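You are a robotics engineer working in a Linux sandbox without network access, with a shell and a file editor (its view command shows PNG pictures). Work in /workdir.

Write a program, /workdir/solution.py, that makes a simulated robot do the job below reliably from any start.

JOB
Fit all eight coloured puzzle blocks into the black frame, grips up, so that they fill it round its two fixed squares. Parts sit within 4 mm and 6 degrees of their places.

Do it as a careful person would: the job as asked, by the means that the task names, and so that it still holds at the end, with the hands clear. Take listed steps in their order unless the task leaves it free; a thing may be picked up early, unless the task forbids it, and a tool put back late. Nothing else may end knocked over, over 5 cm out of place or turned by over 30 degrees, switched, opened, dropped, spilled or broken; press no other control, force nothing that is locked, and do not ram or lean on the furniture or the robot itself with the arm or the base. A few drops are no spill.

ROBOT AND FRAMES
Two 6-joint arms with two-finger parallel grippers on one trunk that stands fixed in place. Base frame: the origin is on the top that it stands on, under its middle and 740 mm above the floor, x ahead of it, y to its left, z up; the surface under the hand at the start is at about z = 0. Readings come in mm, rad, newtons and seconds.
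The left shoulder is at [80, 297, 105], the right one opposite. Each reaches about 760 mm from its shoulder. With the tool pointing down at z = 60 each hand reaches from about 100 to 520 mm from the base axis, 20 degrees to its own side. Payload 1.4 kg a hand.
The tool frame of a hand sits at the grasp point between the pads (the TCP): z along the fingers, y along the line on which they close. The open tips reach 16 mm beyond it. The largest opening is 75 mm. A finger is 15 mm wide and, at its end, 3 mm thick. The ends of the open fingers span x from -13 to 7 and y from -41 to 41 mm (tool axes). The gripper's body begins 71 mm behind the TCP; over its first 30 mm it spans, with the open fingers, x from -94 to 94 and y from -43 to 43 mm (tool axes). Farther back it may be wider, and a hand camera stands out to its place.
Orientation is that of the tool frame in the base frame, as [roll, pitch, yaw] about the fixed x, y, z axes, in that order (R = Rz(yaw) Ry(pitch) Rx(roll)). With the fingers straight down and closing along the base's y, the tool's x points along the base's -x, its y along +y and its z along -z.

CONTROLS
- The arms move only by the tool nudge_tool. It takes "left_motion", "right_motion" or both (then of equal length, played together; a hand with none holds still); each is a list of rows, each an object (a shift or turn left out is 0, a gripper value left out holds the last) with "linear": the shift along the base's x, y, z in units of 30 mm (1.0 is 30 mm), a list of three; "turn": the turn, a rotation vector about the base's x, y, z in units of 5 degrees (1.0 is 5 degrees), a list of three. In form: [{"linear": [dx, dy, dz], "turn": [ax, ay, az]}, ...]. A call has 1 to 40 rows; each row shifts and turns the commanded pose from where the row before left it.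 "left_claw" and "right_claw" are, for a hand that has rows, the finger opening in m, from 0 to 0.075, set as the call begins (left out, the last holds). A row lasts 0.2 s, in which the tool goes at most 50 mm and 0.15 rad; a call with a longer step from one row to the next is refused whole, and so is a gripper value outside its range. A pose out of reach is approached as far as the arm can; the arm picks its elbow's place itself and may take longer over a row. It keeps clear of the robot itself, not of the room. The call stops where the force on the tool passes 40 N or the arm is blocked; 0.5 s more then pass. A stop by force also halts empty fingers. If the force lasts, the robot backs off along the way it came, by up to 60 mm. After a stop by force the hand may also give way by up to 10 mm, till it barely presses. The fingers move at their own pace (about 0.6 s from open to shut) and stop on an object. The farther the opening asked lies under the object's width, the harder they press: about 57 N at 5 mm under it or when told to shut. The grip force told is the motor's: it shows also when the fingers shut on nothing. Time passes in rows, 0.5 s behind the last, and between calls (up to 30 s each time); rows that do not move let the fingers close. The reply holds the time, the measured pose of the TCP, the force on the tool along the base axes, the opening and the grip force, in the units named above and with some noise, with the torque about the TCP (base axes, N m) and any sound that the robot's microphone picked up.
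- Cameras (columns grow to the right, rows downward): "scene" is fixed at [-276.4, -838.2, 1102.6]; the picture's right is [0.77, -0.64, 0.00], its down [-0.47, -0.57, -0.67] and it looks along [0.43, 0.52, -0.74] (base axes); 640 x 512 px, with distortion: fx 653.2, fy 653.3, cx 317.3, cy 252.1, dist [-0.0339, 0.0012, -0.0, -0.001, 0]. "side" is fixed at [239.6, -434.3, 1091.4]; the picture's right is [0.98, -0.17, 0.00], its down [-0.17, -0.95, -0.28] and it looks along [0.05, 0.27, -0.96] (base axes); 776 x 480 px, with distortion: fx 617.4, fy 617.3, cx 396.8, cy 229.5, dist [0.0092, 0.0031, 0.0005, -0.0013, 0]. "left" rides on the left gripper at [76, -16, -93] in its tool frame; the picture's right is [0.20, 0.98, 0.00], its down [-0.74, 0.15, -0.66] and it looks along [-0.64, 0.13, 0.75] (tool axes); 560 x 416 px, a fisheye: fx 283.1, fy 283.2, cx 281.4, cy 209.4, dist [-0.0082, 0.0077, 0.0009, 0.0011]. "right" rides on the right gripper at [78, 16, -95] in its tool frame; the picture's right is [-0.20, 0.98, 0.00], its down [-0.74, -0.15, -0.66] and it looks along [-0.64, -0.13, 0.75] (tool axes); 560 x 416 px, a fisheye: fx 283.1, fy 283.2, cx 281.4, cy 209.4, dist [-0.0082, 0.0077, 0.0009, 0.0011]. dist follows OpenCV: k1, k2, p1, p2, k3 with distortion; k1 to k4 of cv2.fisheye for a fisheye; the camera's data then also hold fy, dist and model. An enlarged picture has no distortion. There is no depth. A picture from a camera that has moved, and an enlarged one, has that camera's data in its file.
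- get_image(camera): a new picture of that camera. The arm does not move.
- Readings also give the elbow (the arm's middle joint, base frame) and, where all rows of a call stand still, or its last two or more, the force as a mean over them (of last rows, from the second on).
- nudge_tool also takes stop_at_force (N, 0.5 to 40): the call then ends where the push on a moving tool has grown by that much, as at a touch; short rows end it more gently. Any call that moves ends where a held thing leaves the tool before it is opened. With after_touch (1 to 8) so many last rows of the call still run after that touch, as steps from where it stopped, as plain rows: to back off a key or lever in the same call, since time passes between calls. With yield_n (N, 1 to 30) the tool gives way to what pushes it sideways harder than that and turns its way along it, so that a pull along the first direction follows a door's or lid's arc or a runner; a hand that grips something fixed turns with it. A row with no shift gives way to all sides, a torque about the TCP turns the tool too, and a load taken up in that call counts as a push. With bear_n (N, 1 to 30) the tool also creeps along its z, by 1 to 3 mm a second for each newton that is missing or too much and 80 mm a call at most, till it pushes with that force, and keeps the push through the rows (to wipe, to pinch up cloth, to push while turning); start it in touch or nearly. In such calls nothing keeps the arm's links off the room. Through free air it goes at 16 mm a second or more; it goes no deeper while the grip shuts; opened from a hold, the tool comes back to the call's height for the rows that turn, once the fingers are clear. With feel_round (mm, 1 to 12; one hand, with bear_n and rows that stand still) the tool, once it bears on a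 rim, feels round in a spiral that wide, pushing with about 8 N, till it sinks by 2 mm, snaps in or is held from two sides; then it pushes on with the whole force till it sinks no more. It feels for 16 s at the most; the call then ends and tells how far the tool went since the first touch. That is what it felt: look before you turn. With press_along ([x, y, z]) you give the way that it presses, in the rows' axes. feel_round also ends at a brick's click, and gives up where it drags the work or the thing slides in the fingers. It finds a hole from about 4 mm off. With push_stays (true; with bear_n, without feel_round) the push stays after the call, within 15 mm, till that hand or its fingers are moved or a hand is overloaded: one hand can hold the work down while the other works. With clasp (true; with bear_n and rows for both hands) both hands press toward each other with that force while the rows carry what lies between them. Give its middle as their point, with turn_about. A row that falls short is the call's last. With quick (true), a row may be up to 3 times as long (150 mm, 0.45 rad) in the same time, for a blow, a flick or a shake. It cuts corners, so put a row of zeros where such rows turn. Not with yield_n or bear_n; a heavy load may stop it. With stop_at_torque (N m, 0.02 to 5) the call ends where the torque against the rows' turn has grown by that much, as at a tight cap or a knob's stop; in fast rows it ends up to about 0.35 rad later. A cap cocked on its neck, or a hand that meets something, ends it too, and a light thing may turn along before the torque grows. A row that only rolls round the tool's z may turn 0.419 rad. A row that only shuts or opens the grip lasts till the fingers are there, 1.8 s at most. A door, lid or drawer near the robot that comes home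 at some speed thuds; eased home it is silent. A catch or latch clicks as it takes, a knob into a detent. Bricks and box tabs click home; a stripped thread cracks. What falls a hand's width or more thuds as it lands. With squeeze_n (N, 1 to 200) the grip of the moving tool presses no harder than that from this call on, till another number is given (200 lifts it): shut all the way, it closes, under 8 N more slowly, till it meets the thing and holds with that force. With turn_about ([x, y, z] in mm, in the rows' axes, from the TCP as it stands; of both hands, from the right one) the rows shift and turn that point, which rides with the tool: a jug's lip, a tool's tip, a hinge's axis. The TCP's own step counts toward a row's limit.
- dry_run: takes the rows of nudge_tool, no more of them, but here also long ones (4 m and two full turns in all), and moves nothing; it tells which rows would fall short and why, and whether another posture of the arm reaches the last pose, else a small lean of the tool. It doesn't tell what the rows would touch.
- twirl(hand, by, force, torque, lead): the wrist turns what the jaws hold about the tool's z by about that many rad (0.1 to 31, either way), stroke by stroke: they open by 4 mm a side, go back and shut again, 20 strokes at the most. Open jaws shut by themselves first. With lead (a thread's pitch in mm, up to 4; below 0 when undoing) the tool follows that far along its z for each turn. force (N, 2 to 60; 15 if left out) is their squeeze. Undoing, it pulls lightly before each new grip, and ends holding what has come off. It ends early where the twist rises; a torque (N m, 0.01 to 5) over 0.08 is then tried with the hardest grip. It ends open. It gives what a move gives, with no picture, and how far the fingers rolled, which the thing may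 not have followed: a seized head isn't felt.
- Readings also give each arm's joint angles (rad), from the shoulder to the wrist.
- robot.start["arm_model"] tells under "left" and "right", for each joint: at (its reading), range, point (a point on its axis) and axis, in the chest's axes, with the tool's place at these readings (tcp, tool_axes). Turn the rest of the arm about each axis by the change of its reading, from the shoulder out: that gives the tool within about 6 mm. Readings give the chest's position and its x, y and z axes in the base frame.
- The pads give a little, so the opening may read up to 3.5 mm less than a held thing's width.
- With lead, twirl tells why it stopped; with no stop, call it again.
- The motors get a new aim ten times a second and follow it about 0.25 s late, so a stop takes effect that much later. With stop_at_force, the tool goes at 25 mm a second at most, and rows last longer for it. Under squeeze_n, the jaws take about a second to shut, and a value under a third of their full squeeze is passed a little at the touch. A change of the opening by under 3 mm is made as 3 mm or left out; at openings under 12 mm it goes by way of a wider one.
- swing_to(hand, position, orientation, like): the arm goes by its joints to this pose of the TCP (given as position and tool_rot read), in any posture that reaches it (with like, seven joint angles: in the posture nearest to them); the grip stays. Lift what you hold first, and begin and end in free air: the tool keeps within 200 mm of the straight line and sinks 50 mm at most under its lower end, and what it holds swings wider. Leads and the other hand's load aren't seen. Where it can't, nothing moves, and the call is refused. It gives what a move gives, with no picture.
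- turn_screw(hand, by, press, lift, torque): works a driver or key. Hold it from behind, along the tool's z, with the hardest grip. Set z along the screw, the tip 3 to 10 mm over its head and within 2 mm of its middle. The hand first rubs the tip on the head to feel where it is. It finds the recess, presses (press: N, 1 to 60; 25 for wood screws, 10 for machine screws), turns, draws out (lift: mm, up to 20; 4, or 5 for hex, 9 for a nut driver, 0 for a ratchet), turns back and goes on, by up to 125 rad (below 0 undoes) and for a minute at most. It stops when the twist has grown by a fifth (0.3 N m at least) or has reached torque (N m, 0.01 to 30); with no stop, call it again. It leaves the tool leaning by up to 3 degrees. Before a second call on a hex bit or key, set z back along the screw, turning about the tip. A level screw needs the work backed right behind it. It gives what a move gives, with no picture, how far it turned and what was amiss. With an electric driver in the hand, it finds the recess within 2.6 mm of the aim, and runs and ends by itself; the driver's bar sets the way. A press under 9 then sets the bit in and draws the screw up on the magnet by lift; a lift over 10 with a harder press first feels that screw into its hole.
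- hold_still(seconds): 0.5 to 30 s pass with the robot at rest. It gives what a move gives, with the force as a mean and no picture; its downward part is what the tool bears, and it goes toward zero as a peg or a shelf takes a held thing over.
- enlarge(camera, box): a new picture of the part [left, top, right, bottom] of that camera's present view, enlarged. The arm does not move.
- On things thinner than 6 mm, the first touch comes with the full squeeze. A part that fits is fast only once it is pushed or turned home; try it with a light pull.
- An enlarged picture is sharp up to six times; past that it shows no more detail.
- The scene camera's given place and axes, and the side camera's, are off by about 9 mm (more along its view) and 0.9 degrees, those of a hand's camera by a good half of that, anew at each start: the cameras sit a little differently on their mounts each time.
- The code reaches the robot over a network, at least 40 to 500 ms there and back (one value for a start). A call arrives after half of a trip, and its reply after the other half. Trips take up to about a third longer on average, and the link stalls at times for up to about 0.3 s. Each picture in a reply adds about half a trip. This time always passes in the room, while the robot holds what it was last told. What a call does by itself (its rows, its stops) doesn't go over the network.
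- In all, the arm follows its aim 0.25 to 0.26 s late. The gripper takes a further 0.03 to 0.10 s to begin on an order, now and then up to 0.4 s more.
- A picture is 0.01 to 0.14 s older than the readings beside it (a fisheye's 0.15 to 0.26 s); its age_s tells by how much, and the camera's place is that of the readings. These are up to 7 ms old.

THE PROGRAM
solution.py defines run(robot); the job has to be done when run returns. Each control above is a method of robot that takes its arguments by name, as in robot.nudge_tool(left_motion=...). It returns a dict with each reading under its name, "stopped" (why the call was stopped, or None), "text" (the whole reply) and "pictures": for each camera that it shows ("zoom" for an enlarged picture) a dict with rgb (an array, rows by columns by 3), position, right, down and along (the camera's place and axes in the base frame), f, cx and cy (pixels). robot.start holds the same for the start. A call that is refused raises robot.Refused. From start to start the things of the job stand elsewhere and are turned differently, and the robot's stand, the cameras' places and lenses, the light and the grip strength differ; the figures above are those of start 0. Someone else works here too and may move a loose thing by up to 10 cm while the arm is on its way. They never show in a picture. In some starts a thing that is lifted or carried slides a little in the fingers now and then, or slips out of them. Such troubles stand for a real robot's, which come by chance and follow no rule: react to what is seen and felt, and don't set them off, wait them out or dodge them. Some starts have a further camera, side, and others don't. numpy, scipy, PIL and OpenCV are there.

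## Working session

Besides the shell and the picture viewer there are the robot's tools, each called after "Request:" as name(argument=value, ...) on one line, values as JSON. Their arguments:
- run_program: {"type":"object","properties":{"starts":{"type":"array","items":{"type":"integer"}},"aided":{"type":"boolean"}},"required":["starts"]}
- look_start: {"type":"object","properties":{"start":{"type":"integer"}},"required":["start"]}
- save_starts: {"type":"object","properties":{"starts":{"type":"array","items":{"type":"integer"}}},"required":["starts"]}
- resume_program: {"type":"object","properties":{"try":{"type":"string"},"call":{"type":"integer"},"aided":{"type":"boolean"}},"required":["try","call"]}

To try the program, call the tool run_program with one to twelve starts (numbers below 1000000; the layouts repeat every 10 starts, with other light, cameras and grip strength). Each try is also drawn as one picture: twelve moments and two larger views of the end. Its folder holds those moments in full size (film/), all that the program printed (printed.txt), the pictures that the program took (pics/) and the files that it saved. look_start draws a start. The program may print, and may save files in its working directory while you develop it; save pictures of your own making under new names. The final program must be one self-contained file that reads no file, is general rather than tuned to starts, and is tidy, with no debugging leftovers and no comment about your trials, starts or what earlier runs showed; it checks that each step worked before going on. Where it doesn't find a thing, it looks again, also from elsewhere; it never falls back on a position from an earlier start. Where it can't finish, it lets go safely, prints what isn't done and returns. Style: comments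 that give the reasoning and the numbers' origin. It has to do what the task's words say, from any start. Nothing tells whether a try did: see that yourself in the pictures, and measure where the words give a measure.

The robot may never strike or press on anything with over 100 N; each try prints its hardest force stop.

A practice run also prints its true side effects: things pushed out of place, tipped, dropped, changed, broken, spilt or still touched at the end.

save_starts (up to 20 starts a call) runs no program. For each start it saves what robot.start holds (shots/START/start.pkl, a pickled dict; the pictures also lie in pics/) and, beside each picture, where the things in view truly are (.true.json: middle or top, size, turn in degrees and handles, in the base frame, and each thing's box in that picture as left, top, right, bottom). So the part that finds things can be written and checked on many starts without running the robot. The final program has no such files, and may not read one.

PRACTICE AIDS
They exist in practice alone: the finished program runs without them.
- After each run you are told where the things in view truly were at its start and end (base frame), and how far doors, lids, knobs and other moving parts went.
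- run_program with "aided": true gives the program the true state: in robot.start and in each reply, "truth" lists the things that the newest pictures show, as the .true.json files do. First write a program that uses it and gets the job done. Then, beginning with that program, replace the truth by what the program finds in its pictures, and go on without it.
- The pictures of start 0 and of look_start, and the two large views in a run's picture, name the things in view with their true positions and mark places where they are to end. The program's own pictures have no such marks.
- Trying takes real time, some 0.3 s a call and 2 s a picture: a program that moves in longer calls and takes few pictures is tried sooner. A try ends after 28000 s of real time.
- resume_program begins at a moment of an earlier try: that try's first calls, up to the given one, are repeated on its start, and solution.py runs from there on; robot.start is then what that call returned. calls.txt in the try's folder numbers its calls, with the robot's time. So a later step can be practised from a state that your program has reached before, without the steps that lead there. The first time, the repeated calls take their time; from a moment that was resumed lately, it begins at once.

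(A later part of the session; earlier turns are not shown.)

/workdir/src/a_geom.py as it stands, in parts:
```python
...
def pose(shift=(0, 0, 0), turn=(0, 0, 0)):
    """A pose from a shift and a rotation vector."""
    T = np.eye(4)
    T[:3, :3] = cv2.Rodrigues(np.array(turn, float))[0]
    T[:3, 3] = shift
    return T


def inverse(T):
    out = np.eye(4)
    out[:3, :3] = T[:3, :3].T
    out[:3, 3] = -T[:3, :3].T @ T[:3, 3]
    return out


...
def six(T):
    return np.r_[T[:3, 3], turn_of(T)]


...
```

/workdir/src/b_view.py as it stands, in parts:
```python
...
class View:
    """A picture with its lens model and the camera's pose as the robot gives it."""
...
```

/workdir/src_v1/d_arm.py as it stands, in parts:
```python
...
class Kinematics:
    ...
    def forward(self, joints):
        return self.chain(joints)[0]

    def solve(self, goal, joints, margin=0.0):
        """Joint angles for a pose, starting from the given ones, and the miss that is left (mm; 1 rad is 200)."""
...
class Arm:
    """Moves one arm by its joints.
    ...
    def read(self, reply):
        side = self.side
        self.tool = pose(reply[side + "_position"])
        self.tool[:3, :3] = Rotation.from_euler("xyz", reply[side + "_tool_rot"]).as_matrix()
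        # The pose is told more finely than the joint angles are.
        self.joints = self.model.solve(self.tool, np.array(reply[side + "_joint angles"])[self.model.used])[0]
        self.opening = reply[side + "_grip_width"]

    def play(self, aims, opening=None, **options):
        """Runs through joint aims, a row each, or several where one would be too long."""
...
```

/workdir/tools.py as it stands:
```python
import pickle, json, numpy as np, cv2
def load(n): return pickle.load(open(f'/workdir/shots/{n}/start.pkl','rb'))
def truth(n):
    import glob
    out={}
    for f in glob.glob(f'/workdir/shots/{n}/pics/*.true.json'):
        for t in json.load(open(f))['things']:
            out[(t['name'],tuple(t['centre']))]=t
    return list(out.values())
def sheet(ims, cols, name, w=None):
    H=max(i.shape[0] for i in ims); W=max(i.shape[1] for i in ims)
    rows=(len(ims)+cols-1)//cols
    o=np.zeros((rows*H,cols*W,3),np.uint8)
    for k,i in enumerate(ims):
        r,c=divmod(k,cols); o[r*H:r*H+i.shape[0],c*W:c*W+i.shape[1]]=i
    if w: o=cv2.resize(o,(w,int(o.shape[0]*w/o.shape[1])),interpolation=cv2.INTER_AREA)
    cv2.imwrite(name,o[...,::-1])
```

View /workdir/view/s.png

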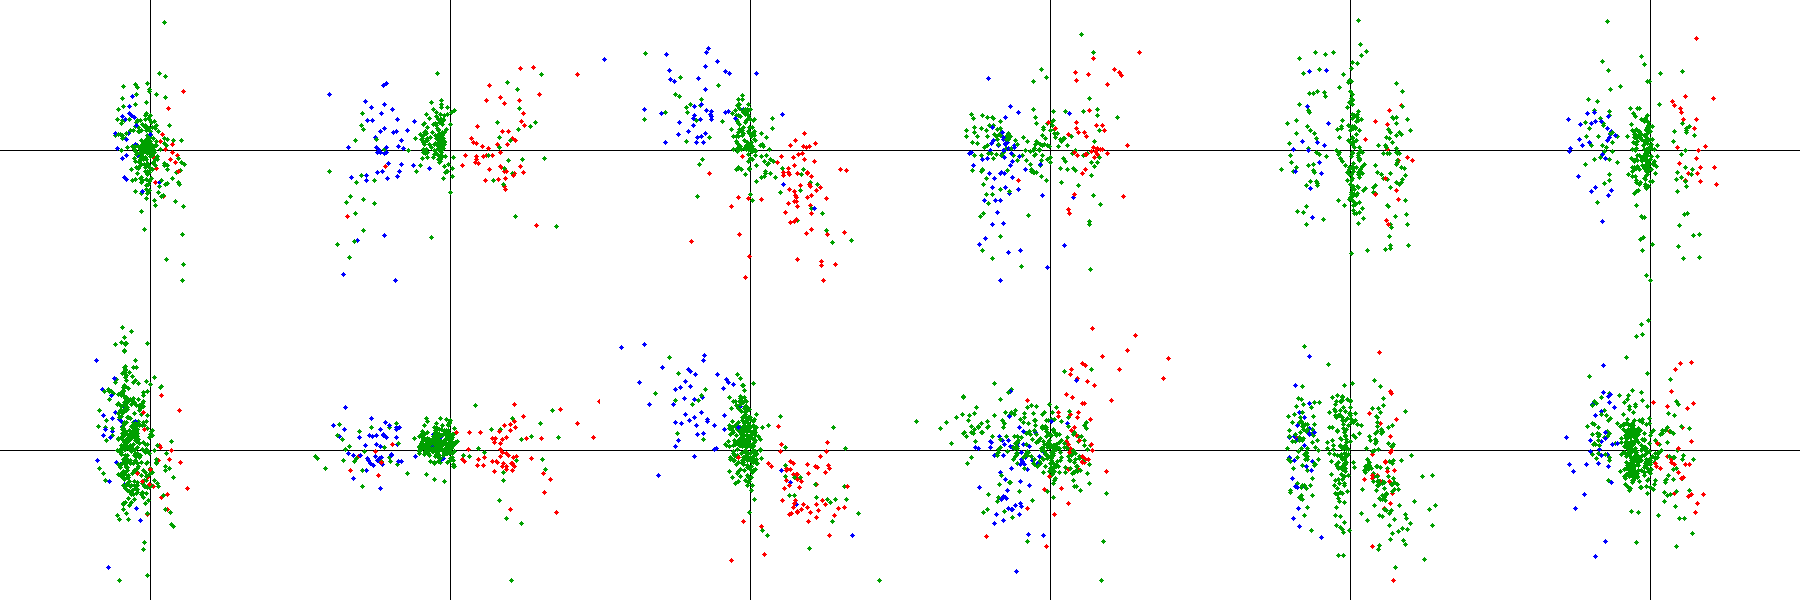

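```bash
cd /workdir && python3 - <<'E'
from dev import *
np.set_printoptions(precision=1,suppress=True,linewidth=200)
run='009_start3'
L=pickle.load(open(f'runs/{run}/log.pkl','rb')); st=load(3)
class R: start=st
arm=Arm(R,'right'); M=arm.model; cmd=M.forward(arm.joints); aim=arm.joints.copy(); out=[]
for i,(n,kw,r) in enumerate(L,1):
    if n!='nudge_tool': continue
    q0=arm.joints; A=[aim]
    for row in kw['right_motion']:
        c=pose(turn=np.radians(np.array(row['turn'])*5))@cmd; c[:3,3]=cmd[:3,3]+30*np.array(row['linear']); cmd=c
        aim,miss=M.solve(cmd,aim); A.append(aim)
    arm.read(r)
    if 378<=i<=386:
        print(i,'t',r['t'],'raw q',np.array(r['right_joint angles'])[M.used][1:4]*1000,'est',arm.joints[1:4]*1000,'elbow',r['right_elbow'],'miss %.2f'%miss)
        print('     aims',*[(1000*a[1:4]).round() for a in A[-6:]])
E
```

```text
378 t 496.6 raw q [1011.  517. 1222.] est [1009.2  520.6 1220.1] elbow [213.0, -109.9, 245.0] miss 0.00
     aims [ 858.  734. 1129.] [ 895.  691. 1148.] [ 934.  644. 1168.] [ 976.  592. 1192.] [1021.  531. 1220.] [1021.  531. 1220.]
379 t 498.0 raw q [1004.  586. 1189.] est [ 998.6  598.3 1181.1] elbow [211.0, -109.9, 247.1] miss 0.00
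     aims [1021.  531. 1220.] [ 992.  544. 1203.] [ 981.  564. 1192.] [ 977.  579. 1186.] [ 977.  579. 1186.]
380 t 499.8 raw q [ 998.  522. 1230.] est [ 996.9  525.2 1229.1] elbow [211.9, -112.1, 248.0] miss 0.00
     aims [ 977.  579. 1186.] [ 996.  589. 1189.] [ 996.  570. 1201.] [ 996.  554. 1209.] [ 997.  536. 1219.] [ 997.  536. 1219.]
381 t 501.3 raw q [1004.  578. 1199.] est [ 999.1  587.3 1194.1] elbow [211.0, -110.0, 247.0] miss 0.00
     aims [ 997.  536. 1219.] [1008.  545. 1215.] [1015.  562. 1201.] [1017.  574. 1191.] [1017.  574. 1191.]
382 t 502.7 raw q [ 998.  553. 1204.] est [ 997.1  556.6 1202.9] elbow [212.0, -111.1, 247.9] miss 0.00
     aims [1017.  574. 1191.] [ 997.  582. 1197.] [ 997.  561. 1205.] [ 997.  541. 1212.] [ 997.  541. 1212.]
384 t 504.5 raw q [ 990.  599. 1196.] est [ 988.   600.7 1195.3] elbow [211.2, -112.1, 250.0] miss 0.00
     aims [ 997.  541. 1212.] [ 981.  564. 1197.] [ 966.  585. 1190.] [ 957.  601. 1186.] [ 957.  601. 1186.]
385 t 505.9 raw q [ 983.  576. 1187.] est [ 981.8  578.3 1186.8] elbow [209.9, -113.1, 251.0] miss 0.00
     aims [ 957.  601. 1186.] [ 967.  588. 1194.] [ 957.  579. 1194.] [ 952.  573. 1193.] [ 952.  573. 1193.]
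386 t 507.1 raw q [ 979.  595. 1192.] est [ 976.3  603.7 1187.9] elbow [210.0, -114.1, 251.9] miss 0.00
     aims [ 952.  573. 1193.] [ 960.  584. 1191.] [ 951.  598. 1201.] [ 951.  598. 1201.]
```

```bash
cd /workdir && ls runs/009_start3 runs/009_start3/pics | head -30; python3 - <<'E'
from dev import *
np.set_printoptions(precision=2,suppress=True,linewidth=200)
run='009_start3'
L=pickle.load(open(f'runs/{run}/log.pkl','rb')); st=load(3)
class R: start=st
arm=Arm(R,'right'); M=arm.model; mount=inverse(arm.tool)@View(st['pictures']['right']).pose
F=sorted(glob.glob(f'runs/{run}/pics/*.json')); F=[f for f in F if 'true' not in f]; print(len(F),F[:6]); print(open(F[8]).read()[:600])
print([ (i,n) for i,(n,kw,r) in enumerate(L,1) if n!='nudge_tool'][:8], sum(n!='nudge_tool' for n,_,_ in L))
E
```

```text
runs/009_start3:
calls.txt
film
film.png
log.pkl
ov
pics
printed.txt
solution.py

runs/009_start3/pics:
000_left.json
000_left.png
000_right.json
000_right.png
000_scene.json
000_scene.png
000_side.json
000_side.png
003_zoom.json
003_zoom.png
004_scene.json
004_scene.png
006_right.json
006_right.png
007_zoom.json
007_zoom.png
009_zoom.json
009_zoom.png
011_right.json
121 ['runs/009_start3/pics/000_left.json', 'runs/009_start3/pics/000_right.json', 'runs/009_start3/pics/000_scene.json', 'runs/009_start3/pics/000_side.json', 'runs/009_start3/pics/003_zoom.json', 'runs/009_start3/pics/004_scene.json']
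{"position": [235.1, -199.2, 246.1], "right": [-0.2372, 0.9714, -0.0028], "down": [0.7306, 0.1803, 0.6585], "along": [0.6402, 0.1542, -0.7526], "f": 508.1, "cx": 262.7, "cy": 544.5, "age_s": 0.205}
[(3, 'enlarge'), (4, 'get_image'), (6, 'get_image'), (7, 'enlarge'), (8, 'enlarge'), (10, 'get_image'), (11, 'enlarge'), (13, 'enlarge')] 117
```

```bash
cd /workdir && python3 - <<'E'
from dev import *
np.set_printoptions(precision=2,suppress=True,linewidth=200)
run='009_start3'
L=pickle.load(open(f'runs/{run}/log.pkl','rb')); st=load(3)
class R: start=st
arm=Arm(R,'right'); M=arm.model; mount=inverse(arm.tool)@View(st['pictures']['right']).pose
E=[]
for i,(n,kw,r) in enumerate(L,1):
    if n=='nudge_tool': arm.read(r); continue
    f=glob.glob(f'runs/{run}/pics/{i:03d}_[zr]*.json'); f=[x for x in f if 'true' not in x]
    if not f or n!='get_image' and 0: continue
    d=json.load(open(f[0])); 
    if kw.get('camera')!='right': continue
    T=pose(d['position']); T[:3,:3]=Rotation.from_matrix(np.array([d['right'],d['down'],d['along']]).T).as_matrix()
    e=six(inverse(arm.tool)@T@inverse(mount))*[1,1,1,57,57,57]; E.append(e)
    if np.abs(e).max()>.8: print(i,e,np.round(arm.joints,2).tolist())
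E=np.array(E); print(np.median(E,0),E.std(0),len(E))
print(L[2][2].keys())
E
```

```text
20 [-2.06 -0.37  0.6   0.56 -0.46  0.12] [0.9, -0.24, 2.37, 0.96, 1.57, -0.27]
23 [ 3.85  1.85 51.78 -0.12  0.24  0.1 ] [0.9, -0.28, 2.2, 1.18, 1.57, -0.28]
27 [ 99.78  62.23 -17.52  -1.86  -1.38 -68.51] [0.22, -0.04, 2.06, 1.1, 1.58, 0.25]
63 [ 26.1  138.25  -9.74  -0.15   2.21 -13.24] [-0.36, -0.01, 2.18, 0.93, 1.59, -0.1]
66 [ 29.62 136.86  -0.77   0.18   2.56 -13.39] [-0.36, -0.05, 2.02, 1.15, 1.59, -0.1]
70 [173.83  70.58 -81.39   0.41   2.01 109.78] [0.48, 0.12, 1.89, 1.1, 1.56, -1.07]
72 [184.92  67.96 -20.5    2.93   2.48 104.12] [0.48, 0.13, 1.95, 1.02, 1.55, -1.08]
75 [186.39  68.39  13.51   3.06   2.72 103.44] [0.48, 0.13, 1.95, 1.02, 1.55, -1.08]
142 [ 0.18 -0.11 -6.22 -0.34 -1.12 -0.07] [0.34, 0.14, 2.01, 1.0, 1.57, 0.35]
166 [62.28 -3.53 14.17  0.66  3.37 88.75] [0.72, 0.13, 1.95, 1.02, 1.56, -0.83]
188 [ 272.73 -253.35  -30.41    2.46   -2.09  158.77] [-0.59, 0.54, 1.34, 1.22, 1.58, 1.37]
212 [ 315.87 -151.9   -99.74   11.76   -3.3   118.14] [0.71, -0.07, 2.16, 1.01, 1.56, -0.85]
218 [ 312.03 -176.67  -26.76   -2.42    3.54 -157.17] [0.71, -0.04, 2.16, 1.02, 1.56, -0.85]
244 [203.09 -17.39  60.38  -4.29   7.98 -51.85] [0.65, 0.61, 0.89, 1.45, 1.57, -0.0]
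282 [120.2   69.92 -16.63   1.56   1.18 174.91] [0.33, 0.08, 2.01, 1.02, 1.57, 1.93]
287 [123.98  66.39   8.98   2.53   2.46 174.  ] [0.33, 0.1, 2.02, 1.03, 1.57, 1.93]
303 [ 229.61 -178.84  -25.52   23.79    3.2   150.81] [1.09, 0.72, 0.73, 1.34, 1.57, 0.01]
335 [ 80.38  -3.17 -10.96   2.63  17.6   -0.43] [0.25, 0.07, 2.0, 1.13, 1.88, 1.85]
346 [ 360.25  -49.69 -137.89   55.68   -1.44  158.99] [0.25, 0.07, 2.0, 1.12, 1.88, 1.85]
355 [ 374.78  -49.56 -119.4    56.07    0.78  159.27] [0.25, 0.1, 2.01, 1.13, 1.88, 1.85]
376 [ 299.45 -193.83  -68.3    59.59    2.78  133.73] [0.98, 0.57, 1.03, 1.01, 1.57, -0.0]
416 [ 219.87 -199.11   15.81   36.84   -2.61  142.07] [1.0, 0.6, 0.93, 1.43, 1.57, 0.0]
470 [-106.19  218.6    54.33   -1.72   -0.82   59.96] [0.47, 0.15, 1.56, 1.43, 1.57, -0.01]
[120.2   -0.12  -6.22   0.56   0.78  59.96] [130.97 112.34  47.34  18.87   3.92  86.51] 27
dict_keys(['stopped', '2.02 times; it has an f, cx and cy of its own', 'truth'])
```

```bash
cd /workdir && python3 - <<'E'
from dev import *
np.set_printoptions(precision=2,suppress=True,linewidth=200)
run='009_start3'
L=pickle.load(open(f'runs/{run}/log.pkl','rb')); st=load(3)
class R: start=st
arm=Arm(R,'right'); M=arm.model; mount=inverse(arm.tool)@View(st['pictures']['right']).pose
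E=[]; F=sorted(f for f in glob.glob(f'runs/{run}/pics/*.json') if 'true' not in f and '/000_' not in f); k=0
for i,(n,kw,r) in enumerate(L,1):
    if n=='nudge_tool': arm.read(r); continue
    d=json.load(open(F[k])); k+=1
    if kw.get('camera')!='right': continue
    T=pose(d['position']); T[:3,:3]=Rotation.from_matrix(np.array([d['right'],d['down'],d['along']]).T).as_matrix()
    e=six(inverse(arm.tool)@T@inverse(mount))*[1,1,1,57,57,57]; E.append(e)
    if np.abs(e).max()>.8: print(i,e,np.round(arm.joints,2).tolist())
E=np.array(E); print(np.median(E,0),E.std(0),len(E))
E
```

```text
181 [ 0.76  1.03  0.23 -0.08  0.17 -0.03] [0.72, 0.14, 1.81, 1.19, 1.56, -0.84]
184 [ 0.81 -0.36 -0.02 -0.02  0.17  0.31] [-0.53, 0.5, 1.07, 1.39, 1.58, -0.01]
244 [ 1.32  0.19 -0.01  0.05  0.29  0.08] [0.65, 0.61, 0.89, 1.45, 1.57, -0.0]
245 [ 1.32  0.03 -0.32  0.08  0.35  0.22] [0.65, 0.61, 0.89, 1.45, 1.57, -0.0]
265 [ 0.83  0.67  0.34 -0.1   0.24  0.05] [0.73, 0.71, 0.97, 1.41, 1.56, -0.9]
307 [ 1.38  0.57  1.16 -0.1   0.31 -0.11] [1.08, 0.83, 0.84, 1.17, 1.37, -0.63]
324 [ 1.02  0.57 -0.   -0.13  0.24 -0.04] [1.09, 0.89, 0.63, 1.31, 1.37, -0.61]
415 [ 1.16  0.04 -0.24  0.06  0.25 -0.01] [1.0, 0.6, 0.93, 1.43, 1.57, 0.0]
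416 [ 1.6   0.31 -0.42  0.06  0.36  0.01] [1.0, 0.6, 0.93, 1.43, 1.57, 0.0]
427 [ 0.98 -0.15  0.17 -0.02  0.09 -0.25] [0.68, 0.29, 1.62, 1.21, 1.58, -0.85]
[ 0.33  0.13  0.2  -0.02  0.08 -0.01] [0.43 0.28 0.23 0.06 0.08 0.09] 116
```

```bash
cd /workdir && cat > e6.py <<'E'

def run(robot):
    np.set_printoptions(precision=0,suppress=True,linewidth=190)
    class Spy:
        def __init__(s): s.start=robot.start; s.Refused=robot.Refused
        def __getattr__(s,n):
            def f(**kw):
                r=getattr(robot,n)(**kw); s.last=r; return r
            return f
    R=Spy(); arm=Arm(R,'right'); M=arm.model
    def raw(): return np.array(R.last['right_joint angles'])[M.used]
    def show(tag): print(tag,'aim-q',1000*(arm.aim-arm.joints),1000*(arm.aim-raw()),[l[:200] for l in R.last['text'].splitlines() if not l.startswith(('left_','right','chest','t:'))] or '')
    for q in ([0.1,0.95,0.5,1.1,1.57,0],[0.1,0.45,1.4,1.2,1.57,0]):
        q=np.array(q); print(M.forward(q)[:3,3])
        arm.play(list(np.linspace(arm.aim,q,20))+[q]); show('go')
        for name,d in (('j2',[0,-1,0,0,0,0]),('j3',[0,0,1,0,0,0]),('self',[0,-.5,1,-.5,0,0])):
            for n in (2,10):
                for s in (1,0,1,0):
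                    t=q+s*.08*np.array(d); arm.play(list(np.linspace(arm.aim,t,n+1)[1:])+[t]); show(f'{name} n={n} s={s}')
    q=np.array([0.1,0.35,1.3,1.2,1.57,0]); arm.play(list(np.linspace(arm.aim,q,20))+[q]); show('go')
    for k in range(3):
        qq=q+.1*(k+1)*np.array([1,-1,1,-1,1,1]); goal=M.forward(qq)
        r=R.swing_to(hand='right',position=goal[:3,3].tolist(),orientation=Rotation.from_matrix(goal[:3,:3]).as_euler('xyz').tolist(),like=np.insert(qq,2,0).tolist()); arm.read(r); arm.aim=qq; show('swing')
        for s in (1,-1):
            q1=arm.aim+s*.1; arm.play(list(np.linspace(arm.aim,q1,6))+[q1]); show('  move')
    for k in range(2):
        q1=arm.joints+.05*(-1)**k
        try: arm.play([q1,q1],stop_at_force=.5)
        except Stopped as e: print(e)
        show('force')
    q=np.array([0.61,-0.18,1.88,1.43,1.56,0.01]); arm.play(list(np.linspace(arm.aim,q,20))+[q]); show('88')
    q=np.array([1.35,-0.46,2.41,1.17,1.56,-1.03]); arm.play(list(np.linspace(arm.aim,q,20))+[q]); show('89')
    q=np.array([0.61,-0.18,1.88,1.43,1.56,0.01]); arm.play(list(np.linspace(arm.aim,q,20))+[q]); show('88')
E
cat src/a_geom.py src/b_view.py src/c_find.py src/d_arm.py src/e_eye.py src/f_plan.py e6.py > solution.py
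```

```text
(no output)
```

Request:
run_program(starts=[1], aided=true)

```text
start 1: the program ran to its end; ended at 149 s after 65 calls; force stops 0; side effects: none; picture: runs/011_start1/film.png
truly, at the start (base frame, mm): puzzle block middle [285.0, 23.0, 22.0], turned -8.0 degrees; puzzle block middle [500.0, -103.0, 22.0], turned -103.0 degrees; puzzle block middle [389.0, -353.0, 22.0], turned 138.0 degrees; puzzle block middle [193.0, -50.0, 22.0], turned 106.0 degrees; puzzle block middle [600.0, -222.0, 22.0], turned 113.0 degrees; puzzle block middle [515.0, -422.0, 22.0], turned 135.0 degrees; puzzle block middle [222.0, -224.0, 20.0], turned 135.0 degrees; puzzle block middle [677.0, -408.0, 22.0], turned 52.0 degrees; orange t-shirt middle [342.0, 246.0, 35.0], its own corners (two of the hem, then the upper outer ends) [[283.0, 199.0, 2.0], [330.0, 263.0, 2.0], [427.0, 183.0, 1.0], [244.0, 264.0, 1.0]], the middle of its top edge [449.0, 266.0, 2.0], 18% lying open; puzzle frame middle [414.0, -202.0, 16.0], turned -45.0 degrees; puzzle board middle [414.0, -202.0, 7.0], turned -45.0 degrees
truly, at the end (base frame, mm): puzzle block middle [285.0, 23.0, 22.0], turned -8.0 degrees; puzzle block middle [500.0, -103.0, 22.0], turned -103.0 degrees; puzzle block middle [389.0, -353.0, 22.0], turned 138.0 degrees; puzzle block middle [193.0, -50.0, 22.0], turned 106.0 degrees; puzzle block middle [600.0, -222.0, 22.0], turned 113.0 degrees; puzzle block middle [515.0, -422.0, 22.0], turned 135.0 degrees; puzzle block middle [222.0, -224.0, 20.0], turned 135.0 degrees; puzzle block middle [677.0, -408.0, 22.0], turned 52.0 degrees; orange t-shirt middle [342.0, 246.0, 35.0], its own corners (two of the hem, then the upper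 outer ends) [[283.0, 199.0, 2.0], [330.0, 263.0, 2.0], [427.0, 183.0, 1.0], [244.0, 264.0, 1.0]], the middle of its top edge [449.0, 266.0, 2.0], 18% lying open; puzzle frame middle [414.0, -202.0, 16.0], turned -45.0 degrees; puzzle board middle [414.0, -202.0, 7.0], turned -45.0 degrees
 6.  0.] 
j3 n=10 s=0 aim-q [  1.  15. -20.   6.   6.   0.] [  1.  15. -21.   6.   6.   0.] 
self n=2 s=1 aim-q [  1. -24.  16. -19.   6.   1.] [  1. -23.  14. -18.   6.   0.] 
self n=2 s=0 aim-q [  1.  16. -26.  18.   6.   1.] [  1.  15. -26.  18.   6.   0.] 
self n=2 s=1 aim-q [  1. -23.  13. -16.   7.   0.] [  1. -23.  14. -16.   6.   0.] 
self n=2 s=0 aim-q [  1.  15. -29.  20.   6.   0.] [  1.  15. -29.  20.   6.   0.] 
self n=10 s=1 aim-q [  1. -24.  18. -18.   6.   1.] [  1. -23.  17. -16.   6.   0.] 
self n=10 s=0 aim-q [  1.  16. -21.  15.   7.   1.] [  1.  15. -22.  15.   6.   0.] 
self n=10 s=1 aim-q [  0. -23.  15. -15.   5.  -0.] [  1. -23.  16. -15.   4.   0.] 
self n=10 s=0 aim-q [  0.  15. -20.  14.   5.  -0.] [  1.  15. -21.  15.   4.   0.] 
go aim-q [ -0. -29. -18.   9.   5.   1.] [ -1. -29. -19.  10.   4.   0.] 
swing aim-q [  6. -22.  26. -37.  31.  29.] [  5. -22.  25. -38.  29.  28.] 
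  move aim-q [ 7. 17. 16. 15. 15. 19.] [ 9. 17. 16. 15. 16. 18.] 
  move aim-q [ -8. -17. -24. -15. -12. -13.] [ -8. -17. -24. -17. -12. -12.] 
swing aim-q [  4. -19.  25. -35.  28.  28.] [  3. -18.  23. -33.  28.  29.] 
  move aim-q [ 6. 16. 13. 17. 14. 16.] [ 6. 16. 12. 18. 15. 17.] 
  move aim-q [ -8. -24. -20. -20. -10. -16.] [ -9. -23. -24. -18.  -8. -16.] 
swing aim-q [  4. -20.  32. -41.  26.  26.] [  4. -18.  27. -37.  27.  26.] 
  move aim-q [ 7. 19.  7. 20. 16. 15.] [ 8. 19.  7. 21. 17. 16.] 
  move aim-q [-11. -16. -27. -16. -15. -19.] [-12. -15. -28. -15. -15. -19.] 
stopped in row 2 (right hand): the force on the tool changed by as much as was asked; the commanded pose now lies on the row's line, as far along as the tool got
force aim-q [0. 0. 0. 0. 0. 0.] [ 1.  1. -3.  2. -1. -0.] ["stopped in row 2 (right hand): the force on the tool changed by as much as was asked; the commanded pose now lies on the row's line, as far along as the tool got"]
stopped in row 1 (right hand): the force on the tool changed by as much as was asked; the commanded pose now lies on the row's line, as far along as the tool got
force aim-q [0. 0. 0. 0. 0. 0.] [-0.  1. -3.  2. -1. -1.] ["stopped in row 1 (right hand): the force on the tool changed by as much as was asked; the commanded pose now lies on the row's line, as far along as the tool got"]
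88 aim-q [  6.  -9.  13.  18.  -8. -18.] [  6.  -7.  11.  20.  -9. -20.] 
89 aim-q [ 28. -21.  31. -23.  -4. -54.] [ 27. -22.  31. -24.  -4. -54.] 
88 aim-q [ -1.   3.  -5.  12.  -5. -23.] [ -1.   2.  -5.  11.  -6. -23.]
```

```bash
cd /workdir && cut -c1-260 runs/011_start1/printed.txt
```

```text
[ 625. -243.  124.]
go aim-q [ 10.  34. -36. -11.   7.   4.] [  9.  34. -34. -14.   8.   3.] 
j2 n=2 s=1 aim-q [  9. -55.  52. -23.   7.   3.] [  9. -53.  48. -21.   6.   3.] 
j2 n=2 s=0 aim-q [  8.  22.   7. -16.   6.   2.] [  7.  20.  11. -19.   6.   3.] 
j2 n=2 s=1 aim-q [  8. -47.  29. -24.   7.   3.] [  7. -41.  18. -19.   6.   3.] 
j2 n=2 s=0 aim-q [  8.  -2.  30. -20.   6.   3.] [ 7.  8. 10. -8.  6.  3.] 
j2 n=10 s=1 aim-q [  7. -34.   8. -15.   6.   2.] [  7. -31.   1. -12.   6.   3.] 
j2 n=10 s=0 aim-q [  7.  30. -15.   2.   7.   4.] [  6.  34. -24.   7.   6.   3.] 
j2 n=10 s=1 aim-q [  6. -26. -17.   3.   7.   3.] [  6. -25. -18.   4.   6.   3.] 
j2 n=10 s=0 aim-q [  6.  23. -17.  14.   6.   3.] [  6.  23. -17.  13.   6.   3.] 
j3 n=2 s=1 aim-q [  5.   7. -14.  -2.   5.   3.] [  6.   8. -15.  -1.   6.   2.] 
j3 n=2 s=0 aim-q [ 5.  5. 24. -3.  5.  2.] [ 6.  4. 24. -3.  6.  3.] 
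j3 n=2 s=1 aim-q [  5. -15.  37. -21.   6.   2.] [  6. -19.  44. -26.   6.   2.] 
j3 n=2 s=0 aim-q [  5.  -7.  19. -11.   7.   3.] [  4.  -6.  17. -10.   6.   3.] 
j3 n=10 s=1 aim-q [  5. -24. -12.  -3.   7.   4.] [  4. -27.  -8.  -7.   6.   3.] 
j3 n=10 s=0 aim-q [  4. -14.  11.  -8.   7.   3.] [  4. -10.   1.  -1.   6.   3.] 
j3 n=10 s=1 aim-q [  4. -18. -10.   3.   6.   3.] [  4. -15. -17.   7.   6.   3.] 
j3 n=10 s=0 aim-q [ 3.  3. -3.  6.  6.  3.] [ 4.  4. -6.  7.  6.  3.] 
self n=2 s=1 aim-q [  3. -52.  42. -40.   6.   3.] [  4. -48.  34. -36.   6.   3.] 
self n=2 s=0 aim-q [ 4. 15.  5.  8.  7.  3.] [ 4. 13. 10.  6.  6.  3.] 
self n=2 s=1 aim-q [  3. -43.  13. -23.   6.   2.] [  4. -45.  16. -27.   6.   3.] 
self n=2 s=0 aim-q [ 3. 14.  9.  4.  6.  3.] [ 4. 16.  4.  7.  6.  3.] 
self n=10 s=1 aim-q [  3. -48.  32. -32.   6.   2.] [  2. -43.  21. -26.   6.   3.] 
self n=10 s=0 aim-q [ 3. 11. 11.  8.  5.  2.] [ 4. 13. 10.  9.  6.  3.] 
self n=10 s=1 aim-q [  3. -41.  17. -23.   5.   3.] [  2. -39.  13. -20.   6.   3.] 
self n=10 s=0 aim-q [  3.  23. -17.  15.   7.   4.] [  2.  20. -11.  13.   6.   3.] 
[ 423. -263.   90.]
go aim-q [  3. -27.  11.  14.   8.   1.] [  2. -26.  12.  13.   8.   0.] 
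j2 n=2 s=1 aim-q [  2. -19.  13.  12.   7.  -1.] [  2. -17.  12.  11.   6.   0.] 
j2 n=2 s=0 aim-q [ 3. 23.  4. 15.  6.  0.] [ 4. 24.  2. 15.  8.  0.] 
j2 n=2 s=1 aim-q [  2. -17.   6.  12.   7.  -0.] [  2. -17.   5.  11.   6.   0.] 
j2 n=2 s=0 aim-q [ 1. 21.  2. 11.  6.  0.] [ 1. 21.  2. 11.  6.  0.] 
j2 n=10 s=1 aim-q [  1. -29.   5.   9.   6.   0.] [  1. -30.   4.   8.   6.   0.] 
j2 n=10 s=0 aim-q [ 1. 17.  4.  8.  6.  0.] [ 1. 19.  0. 10.  6.  0.] 
j2 n=10 s=1 aim-q [  2. -30.   5.   6.   7.   2.] [  1. -30.   4.   6.   6.   0.] 
j2 n=10 s=0 aim-q [ 1. 24.  0. 10.  6.  0.] [ 1. 24.  0. 10.  6.  0.] 
j3 n=2 s=1 aim-q [ 2. 15. 21.  4.  8. -0.] [ 2. 17. 19.  6.  8.  0.] 
j3 n=2 s=0 aim-q [  2.  18. -14.   8.   6.  -0.] [  2.  17. -14.   8.   6.   0.] 
j3 n=2 s=1 aim-q [ 2. 16.  5.  6.  7. -0.] [ 2. 17.  5.  6.  6.  0.] 
j3 n=2 s=0 aim-q [  1.  17. -28.   7.   6.   1.] [  1.  17. -29.   6.   6.   0.] 
j3 n=10 s=1 aim-q [ 2. 16. 12.  6.  6. -0.] [ 2. 15. 12.  6.  6.  0.] 
j3 n=10 s=0 aim-q [  1.  16. -22.   6.   6.   1.] [  1.  17. -24.   6.   6.   0.] 
j3 n=10 s=1 aim-q [ 1. 15. 13.  5.  6.  1.] [ 1. 15. 12.  6.  6.  0.] 
j3 n=10 s=0 aim-q [  1.  15. -20.   6.   6.   0.] [  1.  15. -21.   6.   6.   0.] 
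self n=2 s=1 aim-q [  1. -24.  16. -19.   6.   1.] [  1. -23.  14. -18.   6.   0.] 
self n=2 s=0 aim-q [  1.  16. -26.  18.   6.   1.] [  1.  15. -26.  18.   6.   0.] 
self n=2 s=1 aim-q [  1. -23.  13. -16.   7.   0.] [  1. -23.  14. -16.   6.   0.] 
self n=2 s=0 aim-q [  1.  15. -29.  20.   6.   0.] [  1.  15. -29.  20.   6.   0.] 
self n=10 s=1 aim-q [  1. -24.  18. -18.   6.   1.] [  1. -23.  17. -16.   6.   0.] 
self n=10 s=0 aim-q [  1.  16. -21.  15.   7.   1.] [  1.  15. -22.  15.   6.   0.] 
self n=10 s=1 aim-q [  0. -23.  15. -15.   5.  -0.] [  1. -23.  16. -15.   4.   0.] 
self n=10 s=0 aim-q [  0.  15. -20.  14.   5.  -0.] [  1.  15. -21.  15.   4.   0.] 
go aim-q [ -0. -29. -18.   9.   5.   1.] [ -1. -29. -19.  10.   4.   0.] 
swing aim-q [  6. -22.  26. -37.  31.  29.] [  5. -22.  25. -38.  29.  28.] 
  move aim-q [ 7. 17. 16. 15. 15. 19.] [ 9. 17. 16. 15. 16. 18.] 
  move aim-q [ -8. -17. -24. -15. -12. -13.] [ -8. -17. -24. -17. -12. -12.] 
swing aim-q [  4. -19.  25. -35.  28.  28.] [  3. -18.  23. -33.  28.  29.] 
  move aim-q [ 6. 16. 13. 17. 14. 16.] [ 6. 16. 12. 18. 15. 17.] 
  move aim-q [ -8. -24. -20. -20. -10. -16.] [ -9. -23. -24. -18.  -8. -16.] 
swing aim-q [  4. -20.  32. -41.  26.  26.] [  4. -18.  27. -37.  27.  26.] 
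  move aim-q [ 7. 19.  7. 20. 16. 15.] [ 8. 19.  7. 21. 17. 16.] 
  move aim-q [-11. -16. -27. -16. -15. -19.] [-12. -15. -28. -15. -15. -19.] 
stopped in row 2 (right hand): the force on the tool changed by as much as was asked; the commanded pose now lies on the row's line, as far along as the tool got
force aim-q [0. 0. 0. 0. 0. 0.] [ 1.  1. -3.  2. -1. -0.] ["stopped in row 2 (right hand): the force on the tool changed by as much as was asked; the commanded pose now lies on the row's line, as far along as the tool got"]
stopped in row 1 (right hand): the force on the tool changed by as much as was asked; the commanded pose now lies on the row's line, as far along as the tool got
force aim-q [0. 0. 0. 0. 0. 0.] [-0.  1. -3.  2. -1. -1.] ["stopped in row 1 (right hand): the force on the tool changed by as much as was asked; the commanded pose now lies on the row's line, as far along as the tool got"]
88 aim-q [  6.  -9.  13.  18.  -8. -18.] [  6.  -7.  11.  20.  -9. -20.] 
89 aim-q [ 28. -21.  31. -23.  -4. -54.] [ 27. -22.  31. -24.  -4. -54.] 
88 aim-q [ -1.   3.  -5.  12.  -5. -23.] [ -1.   2.  -5.  11.  -6. -23.] 
```

```bash
cd /workdir && cat > e6.py <<'E'

def run(robot):
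    np.set_printoptions(precision=0,suppress=True,linewidth=190)
    class Spy:
        def __init__(s): s.start=robot.start; s.Refused=robot.Refused
        def __getattr__(s,n):
            def f(**kw):
                r=getattr(robot,n)(**kw); s.last=r; return r
            return f
    R=Spy(); arm=Arm(R,'right'); M=arm.model; t0=[0]
    def raw(): return np.array(R.last['right_joint angles'])[M.used]
    def show(tag,end='\n'):
        print(tag,1000*(arm.aim-raw())[1:4],'%.1fs'%(R.last['t']-t0[0]),[l[:200] for l in R.last['text'].splitlines() if not l.startswith(('left_','right','chest','t:'))] or '',end=end); t0[0]=R.last['t']
    def swing(qq):
        goal=M.forward(qq)
        r=R.swing_to(hand='right',position=goal[:3,3].tolist(),orientation=Rotation.from_matrix(goal[:3,:3]).as_euler('xyz').tolist(),like=np.insert(qq,2,0).tolist()); arm.read(r); arm.aim=qq
    for q in ([0.1,0.95,0.5,1.1,1.57,0],[0.1,0.85,0.75,0.8,1.57,0]):
        q=np.array(q); print(M.forward(q)[:3,3])
        arm.play(list(np.linspace(arm.aim,q,20))+[q]); show('go')
        arm.play([q]*8); show('still')
        for k in range(2): b=raw(); swing(arm.joints); show('in place %s'%(1000*(raw()-b)))
        for name,d in (('j2',[0,-1,0,0,0,0]),('j3',[0,0,1,0,0,0]),('j4',[0,0,0,-1,0,0]),('self',[0,-.5,1,-.5,0,0])):
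            for s in (1,0,1,0):
                t=q+s*.08*np.array(d); swing(t); show(f'SWING {name} s={s}',' | '); arm.play([t]); show('')
            for s in (1,0,1,0):
                t=q+s*.08*np.array(d); arm.play(list(np.linspace(arm.aim,t,11)[1:])+[t]); show(f'nudge {name} s={s}',' | '); arm.play([t]*6); show('')
E
cat src/a_geom.py src/b_view.py src/c_find.py src/d_arm.py src/e_eye.py src/f_plan.py e6.py > solution.py
```

```text
(no output)
```

Request:
run_program(starts=[1], aided=true)

```text
start 1: the program ran to its end; ended at 231 s after 136 calls; force stops 0; side effects: none; picture: runs/012_start1/film.png
truly, at the start (base frame, mm): puzzle block middle [285.0, 23.0, 22.0], turned -8.0 degrees; puzzle block middle [500.0, -103.0, 22.0], turned -103.0 degrees; puzzle block middle [389.0, -353.0, 22.0], turned 138.0 degrees; puzzle block middle [193.0, -50.0, 22.0], turned 106.0 degrees; puzzle block middle [600.0, -222.0, 22.0], turned 113.0 degrees; puzzle block middle [515.0, -422.0, 22.0], turned 135.0 degrees; puzzle block middle [222.0, -224.0, 20.0], turned 135.0 degrees; puzzle block middle [677.0, -408.0, 22.0], turned 52.0 degrees; orange t-shirt middle [342.0, 246.0, 35.0], its own corners (two of the hem, then the upper outer ends) [[283.0, 199.0, 2.0], [330.0, 263.0, 2.0], [427.0, 183.0, 1.0], [244.0, 264.0, 1.0]], the middle of its top edge [449.0, 266.0, 2.0], 18% lying open; puzzle frame middle [414.0, -202.0, 16.0], turned -45.0 degrees; puzzle board middle [414.0, -202.0, 7.0], turned -45.0 degrees
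truly, at the end (base frame, mm): puzzle block middle [285.0, 23.0, 22.0], turned -8.0 degrees; puzzle block middle [500.0, -103.0, 22.0], turned -103.0 degrees; puzzle block middle [389.0, -353.0, 22.0], turned 138.0 degrees; puzzle block middle [193.0, -50.0, 22.0], turned 106.0 degrees; puzzle block middle [600.0, -222.0, 22.0], turned 113.0 degrees; puzzle block middle [515.0, -422.0, 22.0], turned 135.0 degrees; puzzle block middle [222.0, -224.0, 20.0], turned 135.0 degrees; puzzle block middle [677.0, -408.0, 22.0], turned 52.0 degrees; orange t-shirt middle [342.0, 246.0, 35.0], its own corners (two of the hem, then the upper outer ends) [[283.0, 199.0, 2.0], [330.0, 263.0, 2.0], [427.0, 183.0, 1.0], [244.0, 264.0, 1.0]], the middle of its top edge [449.0, 266.0, 2.0], 18% lying open; green t-shirt middle [863.0, -274.0, 38.0], its own corners (two of the hem, then the upper outer ends) [[919.0, -298.0, 2.0], [855.0, -285.0, 1.0], [807.0, -192.0, 1.0], [888.0, -223.0, 1.0]], the middle of its top edge [847.0, -250.0, 64.0], 16% lying open; puzzle frame middle [414.0, -202.0, 16.0], turned -45.0 degrees; puzzle board middle [414.0, -202.0, 7.0], turned -45.0 degrees
0.9s 
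SWING self s=1 [-38.   9. -27.] 0.9s  |  [-38.   8. -17.] 0.9s 
SWING self s=0 [ 18. -18.  28.] 0.9s  |  [ 20. -17.  16.] 0.9s 
nudge self s=1 [-36.  23. -24.] 2.9s  |  [-36.  21. -24.] 1.9s 
nudge self s=0 [ 20. -15.  16.] 3.0s  |  [ 20. -15.  16.] 1.8s 
nudge self s=1 [-36.  21. -22.] 3.0s  |  [-34.  21. -22.] 1.9s 
nudge self s=0 [ 18. -18.  21.] 2.9s  |  [ 18. -17.  20.] 1.9s 
[ 652. -240.  125.]
go [-38.  15. -26.] 4.9s 
still [-38.  15. -26.] 2.3s 
in place [ 0.  0.  5. -4.  0.  0.] [-0. -4.  3.] 0.9s 
in place [ 0.  2. -3.  2.  0.  0.] [-0.  0. -0.] 0.9s 
SWING j2 s=1 [-36.  19. -26.] 1.0s  |  [-12.   0.  -6.] 0.8s 
SWING j2 s=0 [19. -9. -1.] 1.0s  |  [16. -7. -1.] 0.9s 
SWING j2 s=1 [-40.  -2.  -5.] 0.9s  |  [-31.  -2.  -6.] 0.9s 
SWING j2 s=0 [33. -6. -3.] 1.0s  |  [24. -9. -1.] 0.9s 
nudge j2 s=1 [-38.   3.  -6.] 2.9s  |  [-29.   0.  -5.] 2.0s 
nudge j2 s=0 [ 33. -11.   1.] 2.9s  |  [ 33. -13.   1.] 1.9s 
nudge j2 s=1 [-38.  -7.  -3.] 2.9s  |  [-38.  -7.  -3.] 1.9s 
nudge j2 s=0 [ 35. -14.   2.] 2.9s  |  [ 33. -13.   2.] 1.9s 
SWING j3 s=1 [26.  8. -1.] 0.9s  |  [26.  4. -1.] 0.9s 
SWING j3 s=0 [ 21. -23.   6.] 1.0s  |  [ 21. -18.   6.] 0.9s 
SWING j3 s=1 [14.  6. -1.] 0.9s  |  [14.  1. -1.] 0.9s 
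SWING j3 s=0 [17. -7.  2.] 0.9s  |  [17. -2.  2.] 1.0s 
nudge j3 s=1 [ 9.  1. -1.] 2.8s  |  [ 9.  1. -1.] 1.9s 
nudge j3 s=0 [ 16. -16.   4.] 3.0s  |  [ 16. -13.   4.] 1.9s 
nudge j3 s=1 [9. 6. 1.] 2.9s  |  [9. 6. 1.] 1.9s 
nudge j3 s=0 [14. -7.  4.] 2.9s  |  [14. -7.  4.] 1.9s 
SWING j4 s=1 [ 14.  -7. -37.] 0.9s  |  [ 16.  -9. -20.] 0.9s 
SWING j4 s=0 [14. -6. 36.] 0.9s  |  [14. -6. 22.] 0.9s 
SWING j4 s=1 [ 14.  -7. -27.] 0.9s  |  [ 14.  -7. -22.] 0.9s 
SWING j4 s=0 [12. -4. 36.] 1.0s  |  [12. -4. 32.] 0.9s 
nudge j4 s=1 [ 12.   8. -32.] 2.8s  |  [ 10.  10. -22.] 1.9s 
nudge j4 s=0 [ 10. -14.  23.] 3.0s  |  [ 10. -14.  23.] 1.9s 
nudge j4 s=1 [ 12.   8. -34.] 2.9s  |  [ 10.   8. -34.] 1.8s 
nudge j4 s=0 [10.  0. 11.] 2.9s  |  [9. 1. 9.] 1.9s 
SWING self s=1 [-36.  17. -27.] 1.0s  |  [-35.  15. -18.] 0.9s 
SWING self s=0 [  9. -27.  23.] 0.9s  |  [  9. -27.  22.] 0.9s 
SWING self s=1 [-35.  11. -22.] 1.0s  |  [-35.  10. -17.] 0.9s 
SWING self s=0 [  9. -23.  25.] 0.9s  |  [  9. -23.  22.] 0.9s 
nudge self s=1 [-35.  18. -22.] 2.9s  |  [-33.  18. -22.] 1.9s 
nudge self s=0 [ 10. -21.  20.] 2.9s  |  [ 10. -20.  20.] 1.9s 
nudge self s=1 [-33.  11. -18.] 2.9s  |  [-33.  11. -17.] 1.9s 
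nudge self s=0 [ 10. -32.  25.] 2.9s  |  [ 10. -30.  25.] 1.9s
```

```bash
cd /workdir && cut -c1-200 runs/012_start1/printed.txt | head -42
```

```text
[ 625. -243.  124.]
go [ 21.  -4. -19.] 5.0s 
still [ 20.  -4. -19.] 2.3s 
in place [-2. -1.  2.  0.  0.  0.] [  6. -13.   6.] 0.9s 
in place [ 0.  1. -2.  0.  0.  0.] [  4. -10.   6.] 0.9s 
SWING j2 s=1 [-31. -20. -12.] 1.0s  |  [-25.  -3.  -8.] 0.8s 
SWING j2 s=0 [30. -3. -7.] 1.0s  |  [30. -3. -7.] 0.9s 
SWING j2 s=1 [-41. -10.  -5.] 0.9s  |  [-41.  -8.  -5.] 0.9s 
SWING j2 s=0 [ 34. -15.   0.] 1.0s  |  [ 27. -22.   4.] 0.8s 
nudge j2 s=1 [-25.   1. -10.] 3.0s  |  [-25.  -3.  -8.] 1.9s 
nudge j2 s=0 [13. -1.  6.] 2.9s  |  [9. 8. 2.] 1.9s 
nudge j2 s=1 [-34.   6. -14.] 2.9s  |  [-31.  -1. -10.] 1.9s 
nudge j2 s=0 [ 18. -15.  14.] 2.9s  |  [ 18. -13.  13.] 1.9s 
SWING j3 s=1 [ 1. 15. -3.] 0.9s  |  [ 1. 13. -3.] 0.9s 
SWING j3 s=0 [ 15. -13.   4.] 1.0s  |  [ 16. -15.   6.] 0.9s 
SWING j3 s=1 [ -1.   6. -10.] 0.9s  |  [-3. -5. -7.] 0.9s 
SWING j3 s=0 [23.  8. 16.] 0.9s  |  [ -3.   8. -15.] 0.9s 
nudge j3 s=1 [-17.   1.  -3.] 3.0s  |  [-17.   1.  -3.] 1.9s 
nudge j3 s=0 [ -3. -29.   2.] 2.9s  |  [ -3. -29.   2.] 1.9s 
nudge j3 s=1 [-17. -10.   0.] 2.9s  |  [-17. -10.   0.] 1.9s 
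nudge j3 s=0 [9. 4. 6.] 2.9s  |  [8. 4. 6.] 1.8s 
SWING j4 s=1 [  9.  -4. -29.] 1.0s  |  [  9.   4. -29.] 0.9s 
SWING j4 s=0 [-1.  3. 32.] 0.9s  |  [ -3. -11.  27.] 0.9s 
SWING j4 s=1 [  4.  18. -36.] 0.9s  |  [  2.  11. -20.] 0.9s 
SWING j4 s=0 [-5. -6. 37.] 0.9s  |  [ -6. -22.  34.] 0.9s 
nudge j4 s=1 [  2. -20. -15.] 3.0s  |  [  2. -20. -15.] 1.8s 
nudge j4 s=0 [  4. -11.  16.] 2.9s  |  [ 8. -4.  9.] 2.0s 
nudge j4 s=1 [-20. -11.  -8.] 2.9s  |  [-19. -11.  -3.] 1.9s 
nudge j4 s=0 [-10. -25.  18.] 3.0s  |  [-10. -24.  18.] 1.9s 
SWING self s=1 [-43.  15. -29.] 0.9s  |  [-38.  13. -19.] 0.9s 
SWING self s=0 [ 18. -15.  27.] 1.0s  |  [ 18. -13.  18.] 0.9s 
SWING self s=1 [-38.   9. -27.] 0.9s  |  [-38.   8. -17.] 0.9s 
SWING self s=0 [ 18. -18.  28.] 0.9s  |  [ 20. -17.  16.] 0.9s 
nudge self s=1 [-36.  23. -24.] 2.9s  |  [-36.  21. -24.] 1.9s 
nudge self s=0 [ 20. -15.  16.] 3.0s  |  [ 20. -15.  16.] 1.8s 
nudge self s=1 [-36.  21. -22.] 3.0s  |  [-34.  21. -22.] 1.9s 
nudge self s=0 [ 18. -18.  21.] 2.9s  |  [ 18. -17.  20.] 1.9s 
[ 652. -240.  125.]
go [-38.  15. -26.] 4.9s 
still [-38.  15. -26.] 2.3s 
in place [ 0.  0.  5. -4.  0.  0.] [-0. -4.  3.] 0.9s 
in place [ 0.  2. -3.  2.  0.  0.] [-0.  0. -0.] 0.9s 
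```

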